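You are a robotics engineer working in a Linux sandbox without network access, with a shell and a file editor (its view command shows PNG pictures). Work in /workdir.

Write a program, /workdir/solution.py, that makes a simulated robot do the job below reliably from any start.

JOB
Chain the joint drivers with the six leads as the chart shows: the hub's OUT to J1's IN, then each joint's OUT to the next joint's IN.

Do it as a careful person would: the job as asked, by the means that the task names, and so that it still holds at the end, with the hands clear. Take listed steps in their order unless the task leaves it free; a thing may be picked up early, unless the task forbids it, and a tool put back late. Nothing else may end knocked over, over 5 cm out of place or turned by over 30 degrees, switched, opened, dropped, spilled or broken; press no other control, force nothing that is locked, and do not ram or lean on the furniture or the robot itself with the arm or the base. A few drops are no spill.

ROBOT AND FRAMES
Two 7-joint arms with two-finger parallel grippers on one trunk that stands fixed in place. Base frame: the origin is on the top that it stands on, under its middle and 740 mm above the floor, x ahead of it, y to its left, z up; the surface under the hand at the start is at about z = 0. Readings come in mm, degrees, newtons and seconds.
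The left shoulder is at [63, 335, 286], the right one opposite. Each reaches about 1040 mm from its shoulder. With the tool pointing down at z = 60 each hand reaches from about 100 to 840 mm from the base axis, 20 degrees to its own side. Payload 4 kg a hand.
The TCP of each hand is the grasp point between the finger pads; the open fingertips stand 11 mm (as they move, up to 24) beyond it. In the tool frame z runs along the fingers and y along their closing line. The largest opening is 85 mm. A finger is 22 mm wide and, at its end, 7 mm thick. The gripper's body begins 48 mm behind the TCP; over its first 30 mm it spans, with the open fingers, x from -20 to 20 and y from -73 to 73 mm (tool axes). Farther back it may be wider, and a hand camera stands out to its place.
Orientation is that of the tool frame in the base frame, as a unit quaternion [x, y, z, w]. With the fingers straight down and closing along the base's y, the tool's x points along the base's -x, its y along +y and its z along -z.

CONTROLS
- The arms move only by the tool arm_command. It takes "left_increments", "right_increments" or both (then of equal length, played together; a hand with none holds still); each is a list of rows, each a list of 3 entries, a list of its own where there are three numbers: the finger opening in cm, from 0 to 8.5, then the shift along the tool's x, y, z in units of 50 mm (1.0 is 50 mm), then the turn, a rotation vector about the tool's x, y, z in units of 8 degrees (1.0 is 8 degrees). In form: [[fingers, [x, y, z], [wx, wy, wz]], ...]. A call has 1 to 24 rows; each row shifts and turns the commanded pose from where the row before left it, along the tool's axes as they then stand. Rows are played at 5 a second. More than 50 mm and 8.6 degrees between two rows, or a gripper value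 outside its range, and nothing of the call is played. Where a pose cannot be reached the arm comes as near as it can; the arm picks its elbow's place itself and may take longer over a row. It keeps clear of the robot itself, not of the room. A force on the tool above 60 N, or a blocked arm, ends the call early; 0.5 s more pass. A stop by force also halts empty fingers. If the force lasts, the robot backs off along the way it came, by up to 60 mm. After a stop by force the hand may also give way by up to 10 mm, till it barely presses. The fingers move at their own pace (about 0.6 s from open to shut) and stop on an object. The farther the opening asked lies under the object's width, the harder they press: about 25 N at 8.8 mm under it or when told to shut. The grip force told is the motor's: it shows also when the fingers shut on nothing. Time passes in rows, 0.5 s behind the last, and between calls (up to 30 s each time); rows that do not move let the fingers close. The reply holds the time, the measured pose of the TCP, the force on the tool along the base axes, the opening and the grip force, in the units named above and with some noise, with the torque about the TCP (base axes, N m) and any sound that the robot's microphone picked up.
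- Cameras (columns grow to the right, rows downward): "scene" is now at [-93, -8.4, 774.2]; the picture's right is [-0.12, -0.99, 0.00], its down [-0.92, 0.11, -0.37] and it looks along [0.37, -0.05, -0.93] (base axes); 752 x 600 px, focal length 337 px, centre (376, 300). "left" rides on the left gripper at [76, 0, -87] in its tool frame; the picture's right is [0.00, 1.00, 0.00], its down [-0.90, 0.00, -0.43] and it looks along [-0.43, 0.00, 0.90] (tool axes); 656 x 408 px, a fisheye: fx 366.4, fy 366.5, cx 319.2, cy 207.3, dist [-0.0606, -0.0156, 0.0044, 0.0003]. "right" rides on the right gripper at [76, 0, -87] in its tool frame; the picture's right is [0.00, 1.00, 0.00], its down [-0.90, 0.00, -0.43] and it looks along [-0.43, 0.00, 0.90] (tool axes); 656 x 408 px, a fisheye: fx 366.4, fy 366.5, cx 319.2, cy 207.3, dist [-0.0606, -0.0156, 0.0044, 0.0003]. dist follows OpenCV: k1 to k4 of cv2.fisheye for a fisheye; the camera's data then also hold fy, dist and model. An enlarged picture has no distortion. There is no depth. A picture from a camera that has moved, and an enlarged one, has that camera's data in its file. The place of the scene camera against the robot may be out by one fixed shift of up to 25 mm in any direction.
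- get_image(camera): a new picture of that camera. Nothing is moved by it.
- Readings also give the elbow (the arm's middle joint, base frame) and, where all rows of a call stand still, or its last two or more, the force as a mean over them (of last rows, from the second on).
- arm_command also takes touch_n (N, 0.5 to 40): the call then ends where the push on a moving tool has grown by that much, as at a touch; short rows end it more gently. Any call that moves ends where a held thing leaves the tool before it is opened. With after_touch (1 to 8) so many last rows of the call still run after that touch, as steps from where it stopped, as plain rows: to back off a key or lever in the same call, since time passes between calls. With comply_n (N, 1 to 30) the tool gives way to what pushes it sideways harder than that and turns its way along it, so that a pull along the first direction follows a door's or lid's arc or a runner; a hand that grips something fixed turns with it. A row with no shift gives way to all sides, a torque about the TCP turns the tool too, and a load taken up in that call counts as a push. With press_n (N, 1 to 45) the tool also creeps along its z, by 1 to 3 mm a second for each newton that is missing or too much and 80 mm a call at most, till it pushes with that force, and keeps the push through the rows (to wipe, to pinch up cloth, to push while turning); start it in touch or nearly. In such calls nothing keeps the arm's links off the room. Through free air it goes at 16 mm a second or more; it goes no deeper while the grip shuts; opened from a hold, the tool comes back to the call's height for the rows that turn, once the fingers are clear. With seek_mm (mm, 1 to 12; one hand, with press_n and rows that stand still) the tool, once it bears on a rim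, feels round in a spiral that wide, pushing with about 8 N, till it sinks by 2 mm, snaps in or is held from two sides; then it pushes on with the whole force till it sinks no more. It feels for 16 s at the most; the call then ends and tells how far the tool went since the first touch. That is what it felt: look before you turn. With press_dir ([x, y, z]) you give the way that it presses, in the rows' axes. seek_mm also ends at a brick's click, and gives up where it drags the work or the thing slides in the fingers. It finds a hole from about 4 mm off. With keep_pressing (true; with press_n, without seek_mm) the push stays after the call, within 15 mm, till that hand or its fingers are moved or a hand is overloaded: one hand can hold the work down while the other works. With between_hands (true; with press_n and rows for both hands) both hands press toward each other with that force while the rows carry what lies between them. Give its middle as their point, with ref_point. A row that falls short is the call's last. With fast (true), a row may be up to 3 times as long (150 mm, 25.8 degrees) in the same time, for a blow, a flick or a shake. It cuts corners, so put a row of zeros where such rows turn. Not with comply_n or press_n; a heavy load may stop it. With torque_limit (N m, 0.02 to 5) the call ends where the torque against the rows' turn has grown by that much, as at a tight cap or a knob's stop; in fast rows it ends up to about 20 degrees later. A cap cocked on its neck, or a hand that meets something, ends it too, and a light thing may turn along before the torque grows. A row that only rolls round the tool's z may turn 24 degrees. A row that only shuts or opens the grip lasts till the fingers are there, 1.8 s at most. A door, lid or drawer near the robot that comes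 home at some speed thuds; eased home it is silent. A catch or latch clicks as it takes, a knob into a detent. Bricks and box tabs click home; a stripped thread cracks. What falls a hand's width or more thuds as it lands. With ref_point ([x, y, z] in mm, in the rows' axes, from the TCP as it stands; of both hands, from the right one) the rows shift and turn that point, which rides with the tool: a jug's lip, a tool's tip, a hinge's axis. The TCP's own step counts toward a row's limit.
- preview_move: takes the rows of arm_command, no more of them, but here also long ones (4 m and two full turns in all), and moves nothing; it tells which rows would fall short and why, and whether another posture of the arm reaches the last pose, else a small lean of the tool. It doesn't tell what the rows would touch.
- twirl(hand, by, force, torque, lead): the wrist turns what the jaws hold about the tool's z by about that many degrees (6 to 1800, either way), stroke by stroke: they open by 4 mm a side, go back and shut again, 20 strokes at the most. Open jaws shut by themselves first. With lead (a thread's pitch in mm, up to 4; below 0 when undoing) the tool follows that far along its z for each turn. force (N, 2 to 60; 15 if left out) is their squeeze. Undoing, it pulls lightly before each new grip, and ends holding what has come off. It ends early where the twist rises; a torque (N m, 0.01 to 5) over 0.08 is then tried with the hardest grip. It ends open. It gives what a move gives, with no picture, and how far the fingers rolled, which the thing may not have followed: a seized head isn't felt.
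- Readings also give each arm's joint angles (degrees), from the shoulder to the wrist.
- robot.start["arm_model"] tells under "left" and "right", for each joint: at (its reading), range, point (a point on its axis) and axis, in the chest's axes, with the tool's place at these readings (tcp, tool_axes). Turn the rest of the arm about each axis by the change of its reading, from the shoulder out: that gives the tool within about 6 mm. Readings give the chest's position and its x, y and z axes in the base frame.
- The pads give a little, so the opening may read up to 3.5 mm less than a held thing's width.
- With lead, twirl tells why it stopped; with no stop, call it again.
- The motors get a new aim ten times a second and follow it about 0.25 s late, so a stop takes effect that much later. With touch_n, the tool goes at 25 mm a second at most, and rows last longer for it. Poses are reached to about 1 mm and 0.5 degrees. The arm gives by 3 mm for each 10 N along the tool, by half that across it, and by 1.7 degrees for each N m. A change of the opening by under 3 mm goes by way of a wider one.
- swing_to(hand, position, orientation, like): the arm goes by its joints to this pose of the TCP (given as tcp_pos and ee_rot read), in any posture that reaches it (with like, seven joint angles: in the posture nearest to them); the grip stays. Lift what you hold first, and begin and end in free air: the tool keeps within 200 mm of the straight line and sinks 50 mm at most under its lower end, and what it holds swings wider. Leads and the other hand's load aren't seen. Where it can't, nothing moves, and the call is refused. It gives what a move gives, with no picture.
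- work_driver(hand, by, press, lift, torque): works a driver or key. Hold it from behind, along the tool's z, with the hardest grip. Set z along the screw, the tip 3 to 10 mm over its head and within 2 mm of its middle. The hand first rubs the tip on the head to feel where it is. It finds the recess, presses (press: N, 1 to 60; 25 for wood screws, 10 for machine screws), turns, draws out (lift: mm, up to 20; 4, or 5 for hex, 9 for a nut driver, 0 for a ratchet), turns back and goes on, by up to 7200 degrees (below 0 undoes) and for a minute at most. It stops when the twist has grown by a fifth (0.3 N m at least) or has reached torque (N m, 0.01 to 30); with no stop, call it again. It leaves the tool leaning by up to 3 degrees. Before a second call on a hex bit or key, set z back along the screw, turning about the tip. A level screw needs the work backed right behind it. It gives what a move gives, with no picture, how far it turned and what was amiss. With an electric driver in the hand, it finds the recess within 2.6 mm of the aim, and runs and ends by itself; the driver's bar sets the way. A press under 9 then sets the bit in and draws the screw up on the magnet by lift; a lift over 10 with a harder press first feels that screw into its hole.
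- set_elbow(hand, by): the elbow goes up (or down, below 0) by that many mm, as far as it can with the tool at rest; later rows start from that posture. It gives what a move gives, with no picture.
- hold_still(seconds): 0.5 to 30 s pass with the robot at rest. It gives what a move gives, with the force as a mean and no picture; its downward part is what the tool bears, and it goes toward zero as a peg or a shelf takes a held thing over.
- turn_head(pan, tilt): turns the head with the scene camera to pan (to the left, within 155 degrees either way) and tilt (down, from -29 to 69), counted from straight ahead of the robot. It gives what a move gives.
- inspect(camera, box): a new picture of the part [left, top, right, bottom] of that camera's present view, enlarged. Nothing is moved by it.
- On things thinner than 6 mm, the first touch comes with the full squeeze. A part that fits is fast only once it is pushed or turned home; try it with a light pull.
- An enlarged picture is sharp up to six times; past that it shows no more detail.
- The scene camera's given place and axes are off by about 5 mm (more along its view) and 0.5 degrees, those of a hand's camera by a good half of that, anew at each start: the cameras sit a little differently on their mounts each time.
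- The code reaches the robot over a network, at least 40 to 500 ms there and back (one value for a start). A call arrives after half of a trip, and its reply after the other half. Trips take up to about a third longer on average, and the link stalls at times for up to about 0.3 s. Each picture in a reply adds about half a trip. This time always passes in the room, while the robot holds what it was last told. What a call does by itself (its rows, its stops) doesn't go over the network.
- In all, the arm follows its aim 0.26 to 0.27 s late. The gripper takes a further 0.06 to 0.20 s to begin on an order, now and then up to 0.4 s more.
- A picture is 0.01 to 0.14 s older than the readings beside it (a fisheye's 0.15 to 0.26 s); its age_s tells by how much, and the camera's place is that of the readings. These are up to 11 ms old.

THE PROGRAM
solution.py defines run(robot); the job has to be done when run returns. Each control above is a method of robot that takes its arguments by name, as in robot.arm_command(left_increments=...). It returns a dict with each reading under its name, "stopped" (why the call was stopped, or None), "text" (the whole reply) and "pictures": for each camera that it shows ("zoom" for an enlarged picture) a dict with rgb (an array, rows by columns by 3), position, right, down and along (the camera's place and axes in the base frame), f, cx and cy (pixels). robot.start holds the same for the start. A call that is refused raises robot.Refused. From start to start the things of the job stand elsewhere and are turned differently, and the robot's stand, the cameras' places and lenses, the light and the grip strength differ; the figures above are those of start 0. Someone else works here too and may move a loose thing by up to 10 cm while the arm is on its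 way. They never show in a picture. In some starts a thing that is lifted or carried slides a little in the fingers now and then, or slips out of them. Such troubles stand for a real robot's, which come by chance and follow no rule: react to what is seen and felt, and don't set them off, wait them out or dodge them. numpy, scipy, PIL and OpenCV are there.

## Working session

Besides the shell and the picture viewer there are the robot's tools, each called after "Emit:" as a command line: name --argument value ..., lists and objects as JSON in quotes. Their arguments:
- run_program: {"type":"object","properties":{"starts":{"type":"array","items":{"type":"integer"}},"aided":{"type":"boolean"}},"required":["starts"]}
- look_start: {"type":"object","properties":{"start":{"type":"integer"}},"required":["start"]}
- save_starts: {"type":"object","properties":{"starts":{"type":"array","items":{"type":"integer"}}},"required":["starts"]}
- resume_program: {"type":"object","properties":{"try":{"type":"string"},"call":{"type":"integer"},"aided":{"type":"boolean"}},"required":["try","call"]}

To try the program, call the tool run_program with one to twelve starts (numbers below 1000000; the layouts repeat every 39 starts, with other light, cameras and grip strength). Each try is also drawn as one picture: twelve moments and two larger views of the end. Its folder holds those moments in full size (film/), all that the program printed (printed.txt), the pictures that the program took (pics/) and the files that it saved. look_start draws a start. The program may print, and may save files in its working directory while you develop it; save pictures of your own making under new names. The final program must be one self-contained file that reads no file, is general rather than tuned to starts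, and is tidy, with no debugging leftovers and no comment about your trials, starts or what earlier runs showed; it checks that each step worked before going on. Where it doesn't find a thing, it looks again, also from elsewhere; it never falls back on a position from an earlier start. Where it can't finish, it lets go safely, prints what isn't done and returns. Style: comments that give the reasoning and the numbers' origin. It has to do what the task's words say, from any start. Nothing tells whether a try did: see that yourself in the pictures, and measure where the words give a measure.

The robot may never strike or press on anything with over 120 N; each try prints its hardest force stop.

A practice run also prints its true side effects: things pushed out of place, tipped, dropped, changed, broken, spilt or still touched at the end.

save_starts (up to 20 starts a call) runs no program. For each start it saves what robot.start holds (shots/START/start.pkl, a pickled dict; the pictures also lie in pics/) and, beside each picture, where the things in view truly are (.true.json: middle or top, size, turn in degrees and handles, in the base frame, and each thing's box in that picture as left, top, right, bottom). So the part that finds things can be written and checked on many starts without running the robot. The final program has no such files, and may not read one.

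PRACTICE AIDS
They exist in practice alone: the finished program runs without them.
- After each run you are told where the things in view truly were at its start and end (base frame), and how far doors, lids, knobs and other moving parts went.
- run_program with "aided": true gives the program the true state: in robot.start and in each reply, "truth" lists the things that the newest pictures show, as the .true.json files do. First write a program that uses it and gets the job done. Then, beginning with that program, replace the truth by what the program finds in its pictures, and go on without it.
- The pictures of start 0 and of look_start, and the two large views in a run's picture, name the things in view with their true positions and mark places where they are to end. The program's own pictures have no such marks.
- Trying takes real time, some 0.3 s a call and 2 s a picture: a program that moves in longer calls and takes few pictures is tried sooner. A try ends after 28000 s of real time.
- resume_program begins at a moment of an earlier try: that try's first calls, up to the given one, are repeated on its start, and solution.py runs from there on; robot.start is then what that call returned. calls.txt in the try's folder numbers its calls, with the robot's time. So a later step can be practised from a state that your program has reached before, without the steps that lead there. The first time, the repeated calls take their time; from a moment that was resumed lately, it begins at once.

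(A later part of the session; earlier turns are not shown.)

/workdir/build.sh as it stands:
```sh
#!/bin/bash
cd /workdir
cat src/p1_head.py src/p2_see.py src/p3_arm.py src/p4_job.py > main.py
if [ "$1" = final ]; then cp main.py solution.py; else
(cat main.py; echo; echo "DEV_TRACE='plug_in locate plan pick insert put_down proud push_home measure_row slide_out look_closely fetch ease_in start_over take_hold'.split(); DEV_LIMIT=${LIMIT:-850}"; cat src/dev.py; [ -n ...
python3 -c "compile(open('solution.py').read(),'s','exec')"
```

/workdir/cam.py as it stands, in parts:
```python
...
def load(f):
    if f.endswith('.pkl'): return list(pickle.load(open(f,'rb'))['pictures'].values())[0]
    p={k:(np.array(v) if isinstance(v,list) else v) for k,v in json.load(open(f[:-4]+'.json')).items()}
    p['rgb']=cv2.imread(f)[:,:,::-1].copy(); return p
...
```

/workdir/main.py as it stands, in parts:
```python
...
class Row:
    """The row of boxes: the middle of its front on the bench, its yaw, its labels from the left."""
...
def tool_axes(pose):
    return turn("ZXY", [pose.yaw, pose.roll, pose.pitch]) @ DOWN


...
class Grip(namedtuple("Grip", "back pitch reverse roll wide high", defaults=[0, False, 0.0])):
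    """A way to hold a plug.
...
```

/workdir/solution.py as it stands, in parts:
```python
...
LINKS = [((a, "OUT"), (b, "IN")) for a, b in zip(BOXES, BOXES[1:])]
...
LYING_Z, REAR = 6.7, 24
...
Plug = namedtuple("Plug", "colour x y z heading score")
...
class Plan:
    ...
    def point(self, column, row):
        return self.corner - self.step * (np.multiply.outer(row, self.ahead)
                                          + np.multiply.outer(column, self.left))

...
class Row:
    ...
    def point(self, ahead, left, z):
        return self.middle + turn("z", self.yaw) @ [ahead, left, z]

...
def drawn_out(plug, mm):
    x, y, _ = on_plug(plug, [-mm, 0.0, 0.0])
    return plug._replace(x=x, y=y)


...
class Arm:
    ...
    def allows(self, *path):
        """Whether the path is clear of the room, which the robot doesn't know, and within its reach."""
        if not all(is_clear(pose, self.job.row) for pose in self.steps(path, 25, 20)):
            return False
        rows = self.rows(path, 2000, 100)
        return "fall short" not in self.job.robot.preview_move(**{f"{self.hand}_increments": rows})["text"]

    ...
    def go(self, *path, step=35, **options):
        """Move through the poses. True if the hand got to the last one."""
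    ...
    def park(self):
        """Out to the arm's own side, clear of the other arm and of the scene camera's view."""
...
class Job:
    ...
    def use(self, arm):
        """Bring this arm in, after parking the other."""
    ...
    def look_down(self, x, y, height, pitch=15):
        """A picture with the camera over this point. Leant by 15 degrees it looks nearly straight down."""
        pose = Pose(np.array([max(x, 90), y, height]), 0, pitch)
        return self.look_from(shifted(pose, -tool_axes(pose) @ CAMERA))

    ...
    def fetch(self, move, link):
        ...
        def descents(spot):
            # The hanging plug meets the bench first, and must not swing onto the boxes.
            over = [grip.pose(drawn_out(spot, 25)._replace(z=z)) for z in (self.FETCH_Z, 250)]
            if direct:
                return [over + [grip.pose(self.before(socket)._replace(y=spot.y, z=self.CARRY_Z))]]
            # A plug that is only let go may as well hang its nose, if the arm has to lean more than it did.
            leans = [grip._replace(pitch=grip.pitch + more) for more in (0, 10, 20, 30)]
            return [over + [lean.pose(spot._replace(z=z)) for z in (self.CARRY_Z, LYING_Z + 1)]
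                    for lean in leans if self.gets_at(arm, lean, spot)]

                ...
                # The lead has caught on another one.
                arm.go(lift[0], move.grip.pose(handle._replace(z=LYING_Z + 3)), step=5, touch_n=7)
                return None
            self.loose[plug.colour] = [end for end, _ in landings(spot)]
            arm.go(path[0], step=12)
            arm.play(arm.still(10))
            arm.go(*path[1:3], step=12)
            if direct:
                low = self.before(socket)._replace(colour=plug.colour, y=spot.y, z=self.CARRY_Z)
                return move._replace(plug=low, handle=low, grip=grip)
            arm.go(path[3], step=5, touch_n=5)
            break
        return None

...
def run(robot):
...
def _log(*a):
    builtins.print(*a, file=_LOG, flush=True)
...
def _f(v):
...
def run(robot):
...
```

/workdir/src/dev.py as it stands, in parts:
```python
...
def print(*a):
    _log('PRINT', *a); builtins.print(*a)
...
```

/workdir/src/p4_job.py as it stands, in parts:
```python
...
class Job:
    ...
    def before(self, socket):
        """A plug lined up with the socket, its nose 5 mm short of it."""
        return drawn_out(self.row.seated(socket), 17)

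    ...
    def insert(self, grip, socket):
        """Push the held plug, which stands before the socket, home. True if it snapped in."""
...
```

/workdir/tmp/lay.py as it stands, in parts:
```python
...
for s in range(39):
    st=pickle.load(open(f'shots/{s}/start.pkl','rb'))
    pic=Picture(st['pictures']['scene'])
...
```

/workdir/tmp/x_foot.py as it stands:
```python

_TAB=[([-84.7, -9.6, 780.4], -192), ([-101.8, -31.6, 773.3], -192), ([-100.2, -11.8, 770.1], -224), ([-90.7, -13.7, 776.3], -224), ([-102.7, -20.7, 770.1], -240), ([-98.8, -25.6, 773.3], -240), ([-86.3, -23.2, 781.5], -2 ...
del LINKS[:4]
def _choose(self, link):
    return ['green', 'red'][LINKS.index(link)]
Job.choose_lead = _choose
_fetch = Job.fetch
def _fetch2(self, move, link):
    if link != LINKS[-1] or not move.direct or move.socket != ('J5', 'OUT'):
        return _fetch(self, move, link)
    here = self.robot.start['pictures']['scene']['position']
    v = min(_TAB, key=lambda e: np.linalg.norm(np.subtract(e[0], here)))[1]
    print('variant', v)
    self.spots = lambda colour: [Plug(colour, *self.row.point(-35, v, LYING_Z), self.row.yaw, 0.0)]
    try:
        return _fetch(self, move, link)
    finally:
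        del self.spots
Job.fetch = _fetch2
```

Emit:
run_program --starts '[21,60,99,138,177,216,255,294,333,372,411,450]'

```text
start 21: the program ran to its end; ended at 676 s after 736 calls; force stops 0; side effects: none; picture: runs/036_start21/film.png
truly, at the start (base frame, mm): red lead middle [62.0, 138.0, 3.0]; red plug middle [132.0, 221.0, 7.0], turned -54.0 degrees; red plug middle [162.0, 179.0, 7.0], turned -54.0 degrees; white lead middle [-19.0, 47.0, 3.0]; white plug middle [88.0, 65.0, 7.0], turned -95.0 degrees; white plug middle [84.0, 14.0, 7.0], turned -95.0 degrees; blue lead middle [34.0, -111.0, 4.0]; blue plug middle [106.0, -31.0, 7.0], turned -53.0 degrees; blue plug middle [136.0, -73.0, 7.0], turned -58.0 degrees; yellow lead middle [66.0, -163.0, 4.0]; yellow plug middle [173.0, -137.0, 7.0], turned -86.0 degrees; yellow plug middle [168.0, -186.0, 7.0], turned -91.0 degrees; green lead middle [60.0, -249.0, 3.0]; green plug middle [168.0, -233.0, 7.0], turned -93.0 degrees; green plug middle [161.0, -284.0, 7.0], turned -98.0 degrees; purple lead middle [60.0, -397.0, 3.0]
truly, at the end (base frame, mm): red lead middle [109.0, -329.0, 17.0]; red plug middle [207.0, -264.0, 41.0], turned -90.0 degrees; red plug middle [207.0, -386.0, 40.0], turned -90.0 degrees; white lead middle [-19.0, 47.0, 3.0]; white plug middle [88.0, 65.0, 7.0], turned -95.0 degrees; white plug middle [84.0, 14.0, 7.0], turned -95.0 degrees; blue lead middle [34.0, -111.0, 4.0]; blue plug middle [106.0, -31.0, 7.0], turned -53.0 degrees; blue plug middle [136.0, -73.0, 7.0], turned -58.0 degrees; yellow lead middle [66.0, -162.0, 4.0]; yellow plug middle [173.0, -137.0, 7.0], turned -87.0 degrees; yellow plug middle [169.0, -186.0, 7.0],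 turned -92.0 degrees; green lead middle [121.0, -238.0, 21.0]; green plug middle [207.0, -128.0, 40.0], turned -90.0 degrees; green plug middle [207.0, -350.0, 40.0], turned -90.0 degrees; purple lead middle [61.0, -397.0, 3.0]
variant -192
The chain is complete.
seated 4 pops 0 t 675 insert:4 plug_in:12 slide_out:2 put_down:6 fetch:1 tried 12

start 60: the program ran to its end; ended at 554 s after 416 calls; force stops 0; side effects: none; picture: runs/036_start60/film.png
truly, at the start (base frame, mm): red lead middle [62.0, 138.0, 3.0]; red plug middle [132.0, 221.0, 7.0], turned -54.0 degrees; red plug middle [162.0, 179.0, 7.0], turned -54.0 degrees; white lead middle [-18.0, 47.0, 3.0]; white plug middle [88.0, 65.0, 7.0], turned -95.0 degrees; white plug middle [84.0, 13.0, 7.0], turned -95.0 degrees; blue lead middle [34.0, -111.0, 4.0]; blue plug middle [106.0, -31.0, 7.0], turned -53.0 degrees; blue plug middle [136.0, -73.0, 7.0], turned -58.0 degrees; yellow lead middle [66.0, -163.0, 4.0]; yellow plug middle [173.0, -137.0, 7.0], turned -86.0 degrees; yellow plug middle [168.0, -186.0, 7.0], turned -91.0 degrees; green lead middle [60.0, -249.0, 3.0]; green plug middle [168.0, -234.0, 7.0], turned -93.0 degrees; green plug middle [161.0, -284.0, 7.0], turned -98.0 degrees; purple lead middle [60.0, -397.0, 3.0]
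truly, at the end (base frame, mm): red lead middle [110.0, -332.0, 18.0]; red plug middle [207.0, -264.0, 41.0], turned -90.0 degrees; red plug middle [207.0, -386.0, 40.0], turned -90.0 degrees; white lead middle [-18.0, 47.0, 3.0]; white plug middle [88.0, 65.0, 7.0], turned -95.0 degrees; white plug middle [84.0, 13.0, 7.0], turned -95.0 degrees; blue lead middle [35.0, -112.0, 4.0]; blue plug middle [106.0, -31.0, 7.0], turned -53.0 degrees; blue plug middle [136.0, -73.0, 7.0], turned -58.0 degrees; yellow lead middle [70.0, -160.0, 4.0]; yellow plug middle [173.0, -137.0, 7.0], turned -87.0 degrees; yellow plug middle [177.0, -177.0, 7.0], turned -91.0 degrees; green lead middle [121.0, -238.0, 21.0]; green plug middle [207.0, -128.0, 40.0], turned -90.0 degrees; green plug middle [207.0, -350.0, 40.0], turned -90.0 degrees; purple lead middle [61.0, -396.0, 3.0]
variant -192
The chain is complete.
seated 4 pops 0 t 553 insert:4 plug_in:8 slide_out:3 put_down:1 fetch:1 tried 8

start 99: the program ran to its end; ended at 782 s after 660 calls; force stops 0; side effects: none; picture: runs/036_start99/film.png
truly, at the start (base frame, mm): red lead middle [62.0, 138.0, 3.0]; red plug middle [132.0, 221.0, 7.0], turned -54.0 degrees; red plug middle [162.0, 179.0, 7.0], turned -54.0 degrees; white lead middle [-19.0, 47.0, 3.0]; white plug middle [88.0, 65.0, 7.0], turned -95.0 degrees; white plug middle [84.0, 14.0, 7.0], turned -95.0 degrees; blue lead middle [34.0, -111.0, 4.0]; blue plug middle [106.0, -31.0, 7.0], turned -53.0 degrees; blue plug middle [136.0, -73.0, 7.0], turned -58.0 degrees; yellow lead middle [66.0, -163.0, 4.0]; yellow plug middle [173.0, -137.0, 7.0], turned -86.0 degrees; yellow plug middle [168.0, -186.0, 7.0], turned -91.0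 degrees; green lead middle [60.0, -249.0, 3.0]; green plug middle [168.0, -233.0, 7.0], turned -93.0 degrees; green plug middle [161.0, -284.0, 7.0], turned -98.0 degrees; purple lead middle [60.0, -397.0, 3.0]
truly, at the end (base frame, mm): red lead middle [105.0, 137.0, 20.0]; red plug middle [55.0, 46.0, 8.0], turned -10.0 degrees; red plug middle [160.0, 38.0, 9.0], turned 41.0 degrees; white lead middle [-18.0, 47.0, 3.0]; white plug middle [88.0, 65.0, 7.0], turned -95.0 degrees; white plug middle [84.0, 13.0, 7.0], turned -94.0 degrees; blue lead middle [34.0, -111.0, 4.0]; blue plug middle [107.0, -33.0, 7.0], turned -57.0 degrees; blue plug middle [136.0, -73.0, 7.0], turned -58.0 degrees; yellow lead middle [66.0, -163.0, 4.0]; yellow plug middle [173.0, -137.0, 7.0], turned -87.0 degrees; yellow plug middle [169.0, -186.0, 7.0], turned -90.0 degrees; green lead middle [121.0, -238.0, 21.0]; green plug middle [207.0, -128.0, 40.0], turned -90.0 degrees; green plug middle [207.0, -350.0, 40.0], turned -90.0 degrees; purple lead middle [60.0, -397.0, 3.0]
variant -224
variant -224
Stopped: dev time limit
Not plugged: J5 OUT, J6 IN
seated 2 pops 0 t 782 insert:2 plug_in:13 slide_out:2 put_down:3 fetch:5 tried 14

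start 138: the program ran to its end; ended at 767 s after 708 calls; force stops 0; side effects: none; picture: runs/036_start138/film.png
truly, at the start (base frame, mm): red lead middle [62.0, 138.0, 3.0]; red plug middle [132.0, 221.0, 7.0], turned -54.0 degrees; red plug middle [162.0, 179.0, 7.0], turned -54.0 degrees; white lead middle [-19.0, 47.0, 3.0]; white plug middle [88.0, 65.0, 7.0], turned -95.0 degrees; white plug middle [84.0, 14.0, 7.0], turned -95.0 degrees; blue lead middle [34.0, -111.0, 4.0]; blue plug middle [106.0, -31.0, 7.0], turned -53.0 degrees; blue plug middle [136.0, -73.0, 7.0], turned -58.0 degrees; yellow lead middle [66.0, -163.0, 4.0]; yellow plug middle [173.0, -137.0, 7.0], turned -86.0 degrees; yellow plug middle [168.0, -186.0, 7.0], turned -91.0 degrees; green lead middle [60.0, -249.0, 3.0]; green plug middle [168.0, -233.0, 7.0], turned -93.0 degrees; green plug middle [161.0, -284.0, 7.0], turned -98.0 degrees; purple lead middle [60.0, -397.0, 3.0]
truly, at the end (base frame, mm): red lead middle [82.0, 230.0, 4.0]; red plug middle [198.0, 280.0, 7.0], turned -81.0 degrees; red plug middle [173.0, 176.0, 8.0], turned -92.0 degrees; white lead middle [-18.0, 48.0, 3.0]; white plug middle [88.0, 66.0, 7.0], turned -96.0 degrees; white plug middle [84.0, 13.0, 7.0], turned -94.0 degrees; blue lead middle [34.0, -111.0, 4.0]; blue plug middle [106.0, -31.0, 7.0], turned -53.0 degrees; blue plug middle [136.0, -73.0, 7.0], turned -58.0 degrees; yellow lead middle [66.0, -162.0, 4.0]; yellow plug middle [173.0, -137.0, 7.0], turned -87.0 degrees; yellow plug middle [169.0, -186.0, 7.0], turned -93.0 degrees; green lead middle [121.0, -238.0, 22.0]; green plug middle [207.0, -128.0, 40.0], turned -90.0 degrees; green plug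 middle [207.0, -350.0, 41.0], turned -90.0 degrees; purple lead middle [60.0, -397.0, 3.0]
variant -224
variant -224
Stopped: dev time limit
Not plugged: J5 OUT, J6 IN
seated 2 pops 0 t 766 insert:2 plug_in:11 slide_out:2 put_down:3 fetch:4 tried 11

start 177: the program ran to its end; ended at 772 s after 589 calls; force stops 0; side effects: none; picture: runs/036_start177/film.png
truly, at the start (base frame, mm): red lead middle [62.0, 138.0, 3.0]; red plug middle [132.0, 221.0, 7.0], turned -54.0 degrees; red plug middle [162.0, 179.0, 7.0], turned -54.0 degrees; white lead middle [-18.0, 47.0, 3.0]; white plug middle [88.0, 65.0, 7.0], turned -95.0 degrees; white plug middle [84.0, 13.0, 7.0], turned -95.0 degrees; blue lead middle [34.0, -111.0, 4.0]; blue plug middle [106.0, -31.0, 7.0], turned -53.0 degrees; blue plug middle [136.0, -73.0, 7.0], turned -58.0 degrees; yellow lead middle [66.0, -163.0, 4.0]; yellow plug middle [173.0, -137.0, 7.0], turned -86.0 degrees; yellow plug middle [168.0, -186.0, 7.0], turned -91.0 degrees; green lead middle [60.0, -249.0, 3.0]; green plug middle [168.0, -234.0, 7.0], turned -93.0 degrees; green plug middle [161.0, -284.0, 7.0], turned -98.0 degrees; purple lead middle [60.0, -397.0, 3.0]
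truly, at the end (base frame, mm): red lead middle [97.0, 236.0, 19.0]; red plug middle [194.0, 173.0, 10.0], turned -142.0 degrees; white lead middle [-19.0, 47.0, 3.0]; white plug middle [88.0, 66.0, 7.0], turned -95.0 degrees; white plug middle [84.0, 13.0, 7.0], turned -95.0 degrees; blue lead middle [34.0, -111.0, 4.0]; blue plug middle [106.0, -31.0, 7.0], turned -54.0 degrees; blue plug middle [136.0, -73.0, 7.0], turned -58.0 degrees; yellow lead middle [66.0, -163.0, 4.0]; yellow plug middle [173.0, -137.0, 7.0], turned -87.0 degrees; yellow plug middle [168.0, -186.0, 7.0], turned -90.0 degrees; green lead middle [121.0, -238.0, 21.0]; green plug middle [207.0, -128.0, 40.0], turned -90.0 degrees; green plug middle [207.0, -350.0, 40.0], turned -90.0 degrees; purple lead middle [60.0, -397.0, 3.0]; purple plug middle [168.0, -388.0, 7.0], turned -99.0 degrees
variant -240
variant -240
Stopped: dev time limit
Not plugged: J5 OUT, J6 IN
seated 2 pops 0 t 771 insert:2 plug_in:14 slide_out:2 put_down:3 fetch:6 tried 15

start 216: the program ran to its end; ended at 770 s after 467 calls; force stops 0; side effects: none; picture: runs/036_start216/film.png
truly, at the start (base frame, mm): red lead middle [62.0, 138.0, 3.0]; red plug middle [132.0, 221.0, 7.0], turned -54.0 degrees; red plug middle [162.0, 179.0, 7.0], turned -54.0 degrees; white lead middle [-19.0, 47.0, 3.0]; white plug middle [88.0, 65.0, 7.0], turned -95.0 degrees; white plug middle [84.0, 14.0, 7.0], turned -95.0 degrees; blue lead middle [34.0, -111.0, 4.0]; blue plug middle [106.0, -31.0, 7.0], turned -53.0 degrees; blue plug middle [136.0, -73.0, 7.0], turned -58.0 degrees; yellow lead middle [66.0, -163.0, 4.0]; yellow plug middle [173.0, -137.0, 7.0], turned -86.0 degrees; yellow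 plug middle [168.0, -186.0, 7.0], turned -91.0 degrees; green lead middle [60.0, -249.0, 3.0]; green plug middle [168.0, -233.0, 7.0], turned -93.0 degrees; green plug middle [161.0, -284.0, 7.0], turned -98.0 degrees; purple lead middle [60.0, -397.0, 3.0]
truly, at the end (base frame, mm): red lead middle [22.0, 125.0, 15.0]; red plug middle [113.0, 61.0, 15.0], turned -158.0 degrees; red plug middle [48.0, 32.0, 10.0], turned 149.0 degrees; white lead middle [-19.0, 47.0, 3.0]; white plug middle [88.0, 72.0, 7.0], turned -91.0 degrees; white plug middle [84.0, 12.0, 7.0], turned -93.0 degrees; blue lead middle [26.0, -95.0, 4.0]; blue plug middle [108.0, -31.0, 7.0], turned -65.0 degrees; blue plug middle [136.0, -73.0, 7.0], turned -66.0 degrees; yellow lead middle [49.0, -120.0, 5.0]; yellow plug middle [157.0, -136.0, 7.0], turned -105.0 degrees; yellow plug middle [142.0, -169.0, 7.0], turned -110.0 degrees; green lead middle [121.0, -238.0, 21.0]; green plug middle [207.0, -128.0, 40.0], turned -90.0 degrees; green plug middle [207.0, -350.0, 40.0], turned -90.0 degrees; purple lead middle [60.0, -397.0, 3.0]
variant -240
variant -240
Stopped: dev time limit
Not plugged: J5 OUT, J6 IN
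seated 2 pops 0 t 769 insert:2 plug_in:14 slide_out:1 put_down:2 fetch:8 tried 15

start 255: the program ran to its end; ended at 766 s after 617 calls; force stops 0; side effects: none; picture: runs/036_start255/film.png
truly, at the start (base frame, mm): red lead middle [62.0, 138.0, 3.0]; red plug middle [132.0, 221.0, 7.0], turned -54.0 degrees; red plug middle [162.0, 179.0, 7.0], turned -54.0 degrees; white lead middle [-19.0, 47.0, 3.0]; white plug middle [88.0, 65.0, 7.0], turned -95.0 degrees; white plug middle [84.0, 14.0, 7.0], turned -95.0 degrees; blue lead middle [34.0, -111.0, 4.0]; blue plug middle [106.0, -31.0, 7.0], turned -53.0 degrees; blue plug middle [136.0, -73.0, 7.0], turned -58.0 degrees; yellow lead middle [66.0, -163.0, 4.0]; yellow plug middle [173.0, -137.0, 7.0], turned -86.0 degrees; yellow plug middle [168.0, -186.0, 7.0], turned -91.0 degrees; green lead middle [60.0, -249.0, 3.0]; green plug middle [168.0, -233.0, 7.0], turned -93.0 degrees; green plug middle [161.0, -284.0, 7.0], turned -98.0 degrees; purple lead middle [60.0, -397.0, 3.0]
truly, at the end (base frame, mm): red lead middle [102.0, 17.0, 7.0]; red plug middle [-26.0, 69.0, 8.0], turned -95.0 degrees; red plug middle [171.0, -3.0, 9.0], turned 142.0 degrees; white lead middle [-18.0, 50.0, 3.0]; white plug middle [88.0, 69.0, 7.0], turned -96.0 degrees; white plug middle [85.0, 15.0, 7.0], turned -95.0 degrees; blue lead middle [34.0, -111.0, 4.0]; blue plug middle [107.0, -32.0, 7.0], turned -55.0 degrees; blue plug middle [136.0, -73.0, 7.0], turned -58.0 degrees; yellow lead middle [67.0, -162.0, 4.0]; yellow plug middle [173.0, -137.0, 7.0], turned -87.0 degrees; yellow plug middle [172.0, -184.0, 7.0], turned -92.0 degrees; green lead middle [121.0, -238.0,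 21.0]; green plug middle [207.0, -128.0, 40.0], turned -90.0 degrees; green plug middle [207.0, -350.0, 40.0], turned -90.0 degrees; purple lead middle [60.0, -397.0, 3.0]
variant -240
variant -240
Stopped: dev time limit
Not plugged: J5 OUT, J6 IN
seated 2 pops 0 t 766 insert:2 plug_in:14 slide_out:2 put_down:3 fetch:7 tried 14

start 294: the program ran to its end; ended at 783 s after 482 calls; force stops 0; side effects: none; picture: runs/036_start294/film.png
truly, at the start (base frame, mm): red lead middle [62.0, 138.0, 3.0]; red plug middle [132.0, 221.0, 7.0], turned -54.0 degrees; red plug middle [162.0, 179.0, 7.0], turned -54.0 degrees; white lead middle [-19.0, 47.0, 3.0]; white plug middle [88.0, 65.0, 7.0], turned -95.0 degrees; white plug middle [84.0, 14.0, 7.0], turned -95.0 degrees; blue lead middle [34.0, -111.0, 4.0]; blue plug middle [106.0, -31.0, 7.0], turned -53.0 degrees; blue plug middle [136.0, -73.0, 7.0], turned -58.0 degrees; yellow lead middle [66.0, -163.0, 4.0]; yellow plug middle [173.0, -137.0, 7.0], turned -86.0 degrees; yellow plug middle [168.0, -186.0, 7.0], turned -91.0 degrees; green lead middle [60.0, -249.0, 3.0]; green plug middle [168.0, -233.0, 7.0], turned -93.0 degrees; green plug middle [161.0, -284.0, 7.0], turned -98.0 degrees; purple lead middle [60.0, -397.0, 3.0]
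truly, at the end (base frame, mm): red lead middle [119.0, -55.0, 24.0]; red plug middle [83.0, 44.0, 11.0], turned 24.0 degrees; red plug middle [125.0, 42.0, 8.0], turned -1.0 degrees; white lead middle [-19.0, 48.0, 3.0]; white plug middle [88.0, 76.0, 7.0], turned -90.0 degrees; white plug middle [84.0, 13.0, 7.0], turned -94.0 degrees; blue lead middle [25.0, -96.0, 4.0]; blue plug middle [107.0, -30.0, 7.0], turned -66.0 degrees; blue plug middle [135.0, -73.0, 7.0], turned -67.0 degrees; yellow lead middle [48.0, -122.0, 4.0]; yellow plug middle [155.0, -136.0, 7.0], turned -104.0 degrees; yellow plug middle [143.0, -168.0, 7.0], turned -107.0 degrees; green lead middle [121.0, -238.0, 21.0]; green plug middle [207.0, -128.0, 40.0], turned -90.0 degrees; green plug middle [207.0, -350.0, 40.0], turned -90.0 degrees; purple lead middle [60.0, -397.0, 3.0]
variant -256
variant -256
Stopped: dev time limit
Not plugged: J5 OUT, J6 IN
seated 2 pops 0 t 783 insert:2 plug_in:14 slide_out:1 put_down:3 fetch:7 tried 15

start 333: the program ran to its end; ended at 781 s after 579 calls; force stops 0; side effects: bus red lead is still touched; picture: runs/036_start333/film.png
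truly, at the start (base frame, mm): red lead middle [62.0, 138.0, 3.0]; red plug middle [132.0, 221.0, 7.0], turned -54.0 degrees; red plug middle [162.0, 179.0, 7.0], turned -54.0 degrees; white lead middle [-19.0, 47.0, 3.0]; white plug middle [88.0, 65.0, 7.0], turned -95.0 degrees; white plug middle [84.0, 14.0, 7.0], turned -95.0 degrees; blue lead middle [34.0, -111.0, 4.0]; blue plug middle [106.0, -31.0, 7.0], turned -53.0 degrees; blue plug middle [136.0, -73.0, 7.0], turned -58.0 degrees; yellow lead middle [66.0, -163.0, 4.0]; yellow plug middle [173.0, -137.0, 7.0], turned -86.0 degrees; yellow plug middle [168.0, -186.0, 7.0], turned -91.0 degrees; green lead middle [60.0, -249.0, 3.0]; green plug middle [168.0, -233.0, 7.0], turned -93.0 degrees; green plug middle [161.0, -284.0, 7.0], turned -98.0 degrees; purple lead middle [60.0, -397.0, 3.0]
truly, at the end (base frame, mm): red lead middle [17.0, -48.0, 31.0]; red plug middle [74.0, 36.0, 20.0], turned -107.0 degrees; red plug middle [106.0, -5.0, 8.0], turned -15.0 degrees; white lead middle [-19.0, 47.0, 3.0]; white plug middle [88.0, 65.0, 7.0], turned -95.0 degrees; white plug middle [84.0, 14.0, 7.0], turned -92.0 degrees; blue lead middle [34.0, -111.0, 4.0]; blue plug middle [107.0, -32.0, 7.0], turned -55.0 degrees; blue plug middle [136.0, -73.0, 7.0], turned -58.0 degrees; yellow lead middle [70.0, -159.0, 4.0]; yellow plug middle [173.0, -137.0, 7.0], turned -87.0 degrees; yellow plug middle [176.0, -175.0, 7.0], turned -90.0 degrees; green lead middle [121.0, -238.0, 21.0]; green plug middle [207.0, -128.0, 40.0], turned -90.0 degrees; green plug middle [207.0, -350.0, 40.0], turned -90.0 degrees; purple lead middle [60.0, -397.0, 3.0]
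variant -256
variant -256
variant -256
Stopped: dev time limit
Not plugged: J5 OUT, J6 IN
seated 2 pops 0 t 780 insert:2 plug_in:13 slide_out:3 put_down:2 fetch:6 tried 14

start 372: the program ran to its end; ended at 784 s after 653 calls; force stops 0; side effects: bus red lead is still touched; picture: runs/036_start372/film.png
truly, at the start (base frame, mm): red lead middle [62.0, 138.0, 3.0]; red plug middle [132.0, 221.0, 7.0], turned -54.0 degrees; red plug middle [162.0, 179.0, 7.0], turned -54.0 degrees; white lead middle [-18.0, 47.0, 3.0]; white plug middle [88.0, 65.0, 7.0], turned -95.0 degrees; white plug middle [84.0, 13.0, 7.0], turned -95.0 degrees; blue lead middle [34.0, -111.0, 4.0]; blue plug middle [106.0, -31.0, 7.0], turned -53.0 degrees; blue plug middle [136.0, -73.0, 7.0], turned -58.0 degrees; yellow lead middle [66.0, -163.0, 4.0]; yellow plug middle [173.0, -137.0, 7.0], turned -86.0 degrees; yellow plug middle [168.0, -186.0, 7.0], turned -91.0 degrees; green lead middle [60.0, -249.0, 3.0]; green plug middle [168.0, -234.0, 7.0], turned -93.0 degrees; green plug middle [161.0, -284.0, 7.0], turned -98.0 degrees; purple lead middle [60.0, -397.0, 3.0]
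truly, at the end (base frame, mm): red lead middle [22.0, -18.0, 73.0]; red plug middle [101.0, 33.0, 18.0], turned -148.0 degrees; red plug middle [103.0, -13.0, 17.0], turned 174.0 degrees; white lead middle [-19.0, 47.0, 3.0]; white plug middle [89.0, 66.0, 7.0], turned -95.0 degrees; white plug middle [83.0, 13.0, 7.0], turned -94.0 degrees; blue lead middle [34.0, -111.0, 4.0]; blue plug middle [106.0, -30.0, 7.0], turned -55.0 degrees; blue plug middle [136.0, -73.0, 7.0], turned -58.0 degrees; yellow lead middle [66.0, -163.0, 4.0]; yellow plug middle [173.0, -137.0, 7.0], turned -87.0 degrees; yellow plug middle [169.0, -186.0, 7.0], turned -90.0 degrees; green lead middle [121.0, -238.0, 21.0]; green plug middle [207.0, -128.0, 40.0], turned -90.0 degrees; green plug middle [207.0, -350.0, 40.0], turned -90.0 degrees; purple lead middle [60.0, -397.0, 3.0]
variant -256
variant -256
variant -256
Stopped: dev time limit
Not plugged: J5 OUT, J6 IN
seated 2 pops 0 t 783 insert:2 plug_in:14 slide_out:4 put_down:2 fetch:6 tried 15

start 411: the program ran to its end; ended at 766 s after 752 calls; force stops 0; side effects: none; picture: runs/036_start411/film.png
truly, at the start (base frame, mm): red lead middle [62.0, 138.0, 3.0]; red plug middle [132.0, 221.0, 7.0], turned -54.0 degrees; red plug middle [162.0, 179.0, 7.0], turned -54.0 degrees; white lead middle [-18.0, 47.0, 3.0]; white plug middle [88.0, 65.0, 7.0], turned -95.0 degrees; white plug middle [84.0, 13.0, 7.0], turned -95.0 degrees; blue lead middle [34.0, -111.0, 4.0]; blue plug middle [106.0, -31.0, 7.0], turned -53.0 degrees; blue plug middle [136.0, -73.0, 7.0], turned -58.0 degrees; yellow lead middle [66.0, -163.0, 4.0]; yellow plug middle [173.0, -137.0, 7.0], turned -86.0 degrees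; yellow plug middle [168.0, -186.0, 7.0], turned -91.0 degrees; green lead middle [60.0, -249.0, 3.0]; green plug middle [168.0, -234.0, 7.0], turned -93.0 degrees; green plug middle [161.0, -284.0, 7.0], turned -98.0 degrees; purple lead middle [60.0, -397.0, 3.0]
truly, at the end (base frame, mm): red lead middle [49.0, 173.0, 5.0]; red plug middle [55.0, 303.0, 7.0], turned -16.0 degrees; red plug middle [170.0, 178.0, 9.0], turned -92.0 degrees; white lead middle [-18.0, 47.0, 3.0]; white plug middle [89.0, 68.0, 7.0], turned -94.0 degrees; white plug middle [85.0, 12.0, 7.0], turned -95.0 degrees; blue lead middle [34.0, -112.0, 4.0]; blue plug middle [107.0, -32.0, 7.0], turned -55.0 degrees; blue plug middle [136.0, -73.0, 7.0], turned -58.0 degrees; yellow lead middle [70.0, -161.0, 4.0]; yellow plug middle [173.0, -137.0, 7.0], turned -88.0 degrees; yellow plug middle [176.0, -182.0, 7.0], turned -93.0 degrees; green lead middle [121.0, -238.0, 21.0]; green plug middle [207.0, -128.0, 40.0], turned -90.0 degrees; green plug middle [207.0, -350.0, 40.0], turned -90.0 degrees; purple lead middle [60.0, -397.0, 3.0]
variant -272
variant -272
variant -272
variant -272
Stopped: dev time limit
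Not plugged: J5 OUT, J6 IN
seated 2 pops 0 t 765 insert:2 plug_in:16 slide_out:4 put_down:2 fetch:8 tried 17

start 450: the program ran to its end; ended at 770 s after 794 calls; force stops 0; side effects: none; picture: runs/036_start450/film.png
truly, at the start (base frame, mm): red lead middle [62.0, 138.0, 3.0]; red plug middle [132.0, 221.0, 7.0], turned -54.0 degrees; red plug middle [162.0, 179.0, 7.0], turned -54.0 degrees; white lead middle [-19.0, 47.0, 3.0]; white plug middle [88.0, 65.0, 7.0], turned -95.0 degrees; blue lead middle [34.0, -111.0, 4.0]; blue plug middle [106.0, -31.0, 7.0], turned -53.0 degrees; blue plug middle [136.0, -73.0, 7.0], turned -58.0 degrees; yellow lead middle [66.0, -163.0, 4.0]; yellow plug middle [173.0, -137.0, 7.0], turned -86.0 degrees; yellow plug middle [168.0, -186.0, 7.0], turned -91.0 degrees; green lead middle [60.0, -249.0, 3.0]; green plug middle [168.0, -233.0, 7.0], turned -93.0 degrees; green plug middle [161.0, -284.0, 7.0], turned -98.0 degrees; purple lead middle [60.0, -397.0, 3.0]; purple plug middle [169.0, -388.0, 7.0], turned -99.0 degrees
truly, at the end (base frame, mm): red lead middle [41.0, 165.0, 3.0]; red plug middle [133.0, 223.0, 7.0], turned -70.0 degrees; red plug middle [152.0, 160.0, 7.0], turned -83.0 degrees; white lead middle [-19.0, 47.0, 3.0]; white plug middle [88.0, 65.0, 7.0], turned -95.0 degrees; white plug middle [84.0, 14.0, 7.0], turned -95.0 degrees; blue lead middle [31.0, -108.0, 4.0]; blue plug middle [106.0, -31.0, 7.0], turned -56.0 degrees; blue plug middle [134.0, -73.0, 7.0], turned -62.0 degrees; yellow lead middle [64.0, -154.0, 4.0]; yellow plug middle [166.0, -139.0, 7.0], turned -96.0 degrees; yellow plug middle [171.0, -175.0, 7.0], turned -92.0 degrees; green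 lead middle [123.0, -239.0, 20.0]; green plug middle [207.0, -128.0, 40.0], turned -91.0 degrees; green plug middle [207.0, -350.0, 41.0], turned -90.0 degrees; purple lead middle [60.0, -397.0, 3.0]
variant -272
variant -272
Stopped: dev time limit
Not plugged: J5 OUT, J6 IN
seated 2 pops 1 t 769 insert:3 plug_in:13 slide_out:5 fetch:3 start_over:1 put_down:4 tried 13
```

```bash
cd /workdir; python3 sm.py 036_start21,036_start60 | grep -E "==|red" | cut -c1-140; grep -A3 -m2 "variant" runs/036_start177/dev.log | cut -c1-160; cat > tmp/chk.py <<'EOF'
import sys; sys.path.insert(0,'/workdir/tmp'); sys.path.insert(0,'/workdir')
from rp import *
job=Job(R); job.row=Row((216.5,-110),0.0,"HUB J2 J1 J4 J3 J6 J5".split())
arm=job.arms[0]; g=Grip(24,22,False); s=('J5','OUT')
for v in (-176,-192,-208,-224,-240,-256,-272,-288):
    out=[]
    for z in (410,250,160,120,90,72,40):
        p=job.before(s)._replace(y=-110+v,z=z)
        if z>=250: p=p._replace(x=216.5-60)
        pose=g.pose(p); w=pose.point-arm.wrist_length*tool_axes(pose)[:,2]
        out.append(round(np.linalg.norm(w-arm.shoulder)))
    print(v,out)
EOF
python3 tmp/chk.py
```

```text
== 036_start21
6 L592 #500 t331 ~ ~ r red(169,185,h37,0.90) J5O c8.0 g14/0 stg put
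7 L636 #531 t380 r red(178,182,h18,0.89) J5O c14.0 g3/-10 stg put
8 L673 #554 t409 r red(161,162,h9,0.90) J5O c3.9 g24/22 dir FETCH in ~ ~
9 L749 #610 t512 l red(140,-274,h51,0.87) J6I c12.5 g14/15R stg put
10 L794 #642 t557 l red(161,-224,h40,0.85) J6I c1.5 g17/10 dir put
11 L846 #680 t604 l red(142,-207,h42,0.87) J6I c7.5 g17/10 dir EASE in ~
== 036_start60
5 L375 #297 t311 ~ ~ r red(169,184,h36,0.91) J5O c8.0 g14/0 stg put
6 L411 #320 t358 r red(176,180,h18,0.91) J5O c9.9 g24/22 dir FETCH in ~ ~
7 L478 #367 t466 l red(132,-264,h55,0.88) J6I c9.0 g24/22Rn dir EASE in ~
PRINT variant -240
> fetch M(3.9 right red(160.7,163.3,7,h7.5,s0.91) ('J5', 'OUT') G(24, 22, False, True) True) [[J5 OUT] [J6 IN]] 
   #361 preview r right hand would fall short: row 3, 4, 5 (row 3: joint 6 at its end (1 is at the shoulder); short by 32.0 mm and 0.0 degrees; another posture 
< fetch None
--
PRINT variant -240
> fetch M(11.9 right red(160.5,162.9,7,h6.8,s0.91) ('J5', 'OUT') G(24, 22, False, True) True) [[J5 OUT] [J6 IN]] 
   #387 preview r right hand would fall short: row 3, 4, 5 (row 3: joint 6, 7 at its end (1 is at the shoulder); short by 12.0 mm and 0.0 degrees; another postu
< fetch None
-176 [480, 341, 305, 282, 268, 261, 250]
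-192 [478, 339, 303, 280, 265, 258, 248]
-208 [477, 338, 301, 278, 264, 257, 246]
-224 [477, 337, 301, 278, 264, 256, 246]
-240 [477, 338, 301, 279, 264, 257, 246]
-256 [478, 339, 303, 280, 265, 258, 248]
-272 [480, 341, 305, 282, 268, 261, 250]
-288 [481, 343, 308, 285, 271, 264, 254]
```

```bash
cd /workdir && cat > tmp/mkx.py <<'EOF'
import pickle,numpy as np,subprocess,sys
starts=[21,60,99,138,177,216,255,294,333,372,411,450]
# (forward mm, share of the way to the socket at z=250, at z=72)
var=[(0,0,0)]*3+[(0,1,1)]*3+[(25,1,1)]*3+[(25,0,1)]*3
tab=[(np.round(pickle.load(open(f'shots/{s}/start.pkl','rb'))['pictures']['scene']['position'],2).tolist(),v) for s,v in zip(starts,var)]
open('tmp/x_foot.py','w').write(f'''
_TAB={tab!r}
del LINKS[:3]
def _choose(self, link):
    return ['green', 'purple', 'red'][LINKS.index(link)]
Job.choose_lead = _choose
def _variant(self, grip, spot, socket):
    if socket != ('J5', 'OUT'): return []
    here = self.robot.start['pictures']['scene']['position']
    f, a, b = min(_TAB, key=lambda e: np.linalg.norm(np.subtract(e[0], here)))[1]
    end, top = self.before(socket), drawn_out(spot, 25 - f)
    return [[grip.pose(top._replace(z=self.FETCH_Z)), grip.pose(top._replace(z=250, y=spot.y + a * (end.y - spot.y))),
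             grip.pose(end._replace(z=self.CARRY_Z, y=spot.y + b * (end.y - spot.y)))]]
''')
subprocess.run('LIMIT=1150 ./build.sh tmp/x_foot.py',shell=True,check=True)
t=open('solution.py').read()
old="                return [over + [grip.pose(self.before(socket)._replace(y=spot.y, z=self.CARRY_Z))]]"
assert old in t
t=t.replace(old,"                return _variant(self, grip, spot, socket) + [over + [grip.pose(self.before(socket)._replace(y=spot.y, z=self.CARRY_Z))]]")
old="low = self.before(socket)._replace(colour=plug.colour, y=spot.y, z=self.CARRY_Z)"
assert old in t
t=t.replace(old,"_log('PATH', _f(path)); low = self.before(socket)._replace(colour=plug.colour, y=path[2].point[1], z=self.CARRY_Z)")
open('solution.py','w').write(t); compile(t,'s','exec')
EOF
python3 tmp/mkx.py && cat > tmp/x_prev.py <<'EOF'
def _run(robot):
    job = Job(robot); job.row = Row((216.5, -110), 0.0, "HUB J2 J1 J4 J3 J6 J5".split())
    for arm in job.arms[::-1]: arm.park()
    arm = job.arms[0]; job.use(arm); grip = Grip(24, 22, False); s = ('J5', 'OUT')
    job.look_down(160, 180, 320)
    p = Plug('red', 160, 180, 110, 11, 1)
    arm.go(grip.pose(p))
    spot = Plug('red', *job.row.point(-35, -192, LYING_Z), 0, 0)
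    for v in sorted({e[1] for e in _TAB}):
        _TAB[:] = [(e[0], v) for e in _TAB]
        path = _variant(job, grip, spot, s)[0]
        print(v, all(map(arm.may_reach, path)), arm.allows(grip.pose(p._replace(x=200, y=170, z=410, heading=0)), *path))
EOF
cp solution.py tmp/sol_foot.py; cat tmp/x_prev.py >> solution.py
```

```text
(no output)
```

Emit:
run_program --starts '[21]'

```text
start 21: the program ran to its end; ended at 40 s after 22 calls; force stops 0; side effects: none; picture: runs/037_start21/film.png
truly, at the start (base frame, mm): red lead middle [62.0, 138.0, 3.0]; red plug middle [132.0, 221.0, 7.0], turned -54.0 degrees; red plug middle [162.0, 179.0, 7.0], turned -54.0 degrees; white lead middle [-19.0, 47.0, 3.0]; white plug middle [88.0, 65.0, 7.0], turned -95.0 degrees; white plug middle [84.0, 14.0, 7.0], turned -95.0 degrees; blue lead middle [34.0, -111.0, 4.0]; blue plug middle [106.0, -31.0, 7.0], turned -53.0 degrees; blue plug middle [136.0, -73.0, 7.0], turned -58.0 degrees; yellow lead middle [66.0, -163.0, 4.0]; yellow plug middle [173.0, -137.0, 7.0], turned -86.0 degrees; yellow plug middle [168.0, -186.0, 7.0], turned -91.0 degrees; green lead middle [60.0, -249.0, 3.0]; green plug middle [168.0, -233.0, 7.0], turned -93.0 degrees; green plug middle [161.0, -284.0, 7.0], turned -98.0 degrees; purple lead middle [60.0, -397.0, 3.0]
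truly, at the end (base frame, mm): red lead middle [62.0, 138.0, 3.0]; red plug middle [132.0, 221.0, 7.0], turned -54.0 degrees; red plug middle [162.0, 179.0, 7.0], turned -54.0 degrees; white lead middle [-19.0, 47.0, 3.0]; white plug middle [88.0, 65.0, 7.0], turned -95.0 degrees; white plug middle [84.0, 14.0, 7.0], turned -95.0 degrees; blue lead middle [34.0, -111.0, 4.0]; blue plug middle [106.0, -31.0, 7.0], turned -53.0 degrees; blue plug middle [136.0, -73.0, 7.0], turned -58.0 degrees; yellow lead middle [66.0, -163.0, 4.0]; yellow plug middle [173.0, -137.0, 7.0], turned -86.0 degrees; yellow plug middle [168.0, -186.0, 7.0], turned -91.0 degrees; green lead middle [60.0, -249.0, 3.0]; green plug middle [168.0, -233.0, 7.0], turned -93.0 degrees; green plug middle [161.0, -284.0, 7.0], turned -98.0 degrees; purple lead middle [60.0, -397.0, 3.0]
(0, 0, 0) True True
(0, 1, 1) True True
(25, 0, 1) True False
(25, 1, 1) True True
seated 0 pops 0 t 39 tried 0
```

```bash
cd /workdir && sed -i 's/^var=.*/var=[(0,0,0)]*3+[(0,1,1)]*5+[(25,1,1)]*4/' tmp/mkx.py && python3 tmp/mkx.py && tail -12 solution.py | cut -c1-200
```

```text
_TAB=[([-84.7, -9.6, 780.4], (0, 0, 0)), ([-101.8, -31.6, 773.3], (0, 0, 0)), ([-100.2, -11.8, 770.1], (0, 0, 0)), ([-90.7, -13.7, 776.3], (0, 1, 1)), ([-102.7, -20.7, 770.1], (0, 1, 1)), ([-98.8, -25
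del LINKS[:3]
def _choose(self, link):
    return ['green', 'purple', 'red'][LINKS.index(link)]
Job.choose_lead = _choose
def _variant(self, grip, spot, socket):
    if socket != ('J5', 'OUT'): return []
    here = self.robot.start['pictures']['scene']['position']
    f, a, b = min(_TAB, key=lambda e: np.linalg.norm(np.subtract(e[0], here)))[1]
    end, top = self.before(socket), drawn_out(spot, 25 - f)
    return [[grip.pose(top._replace(z=self.FETCH_Z)), grip.pose(top._replace(z=250, y=spot.y + a * (end.y - spot.y))),
             grip.pose(end._replace(z=self.CARRY_Z, y=spot.y + b * (end.y - spot.y)))]]
```

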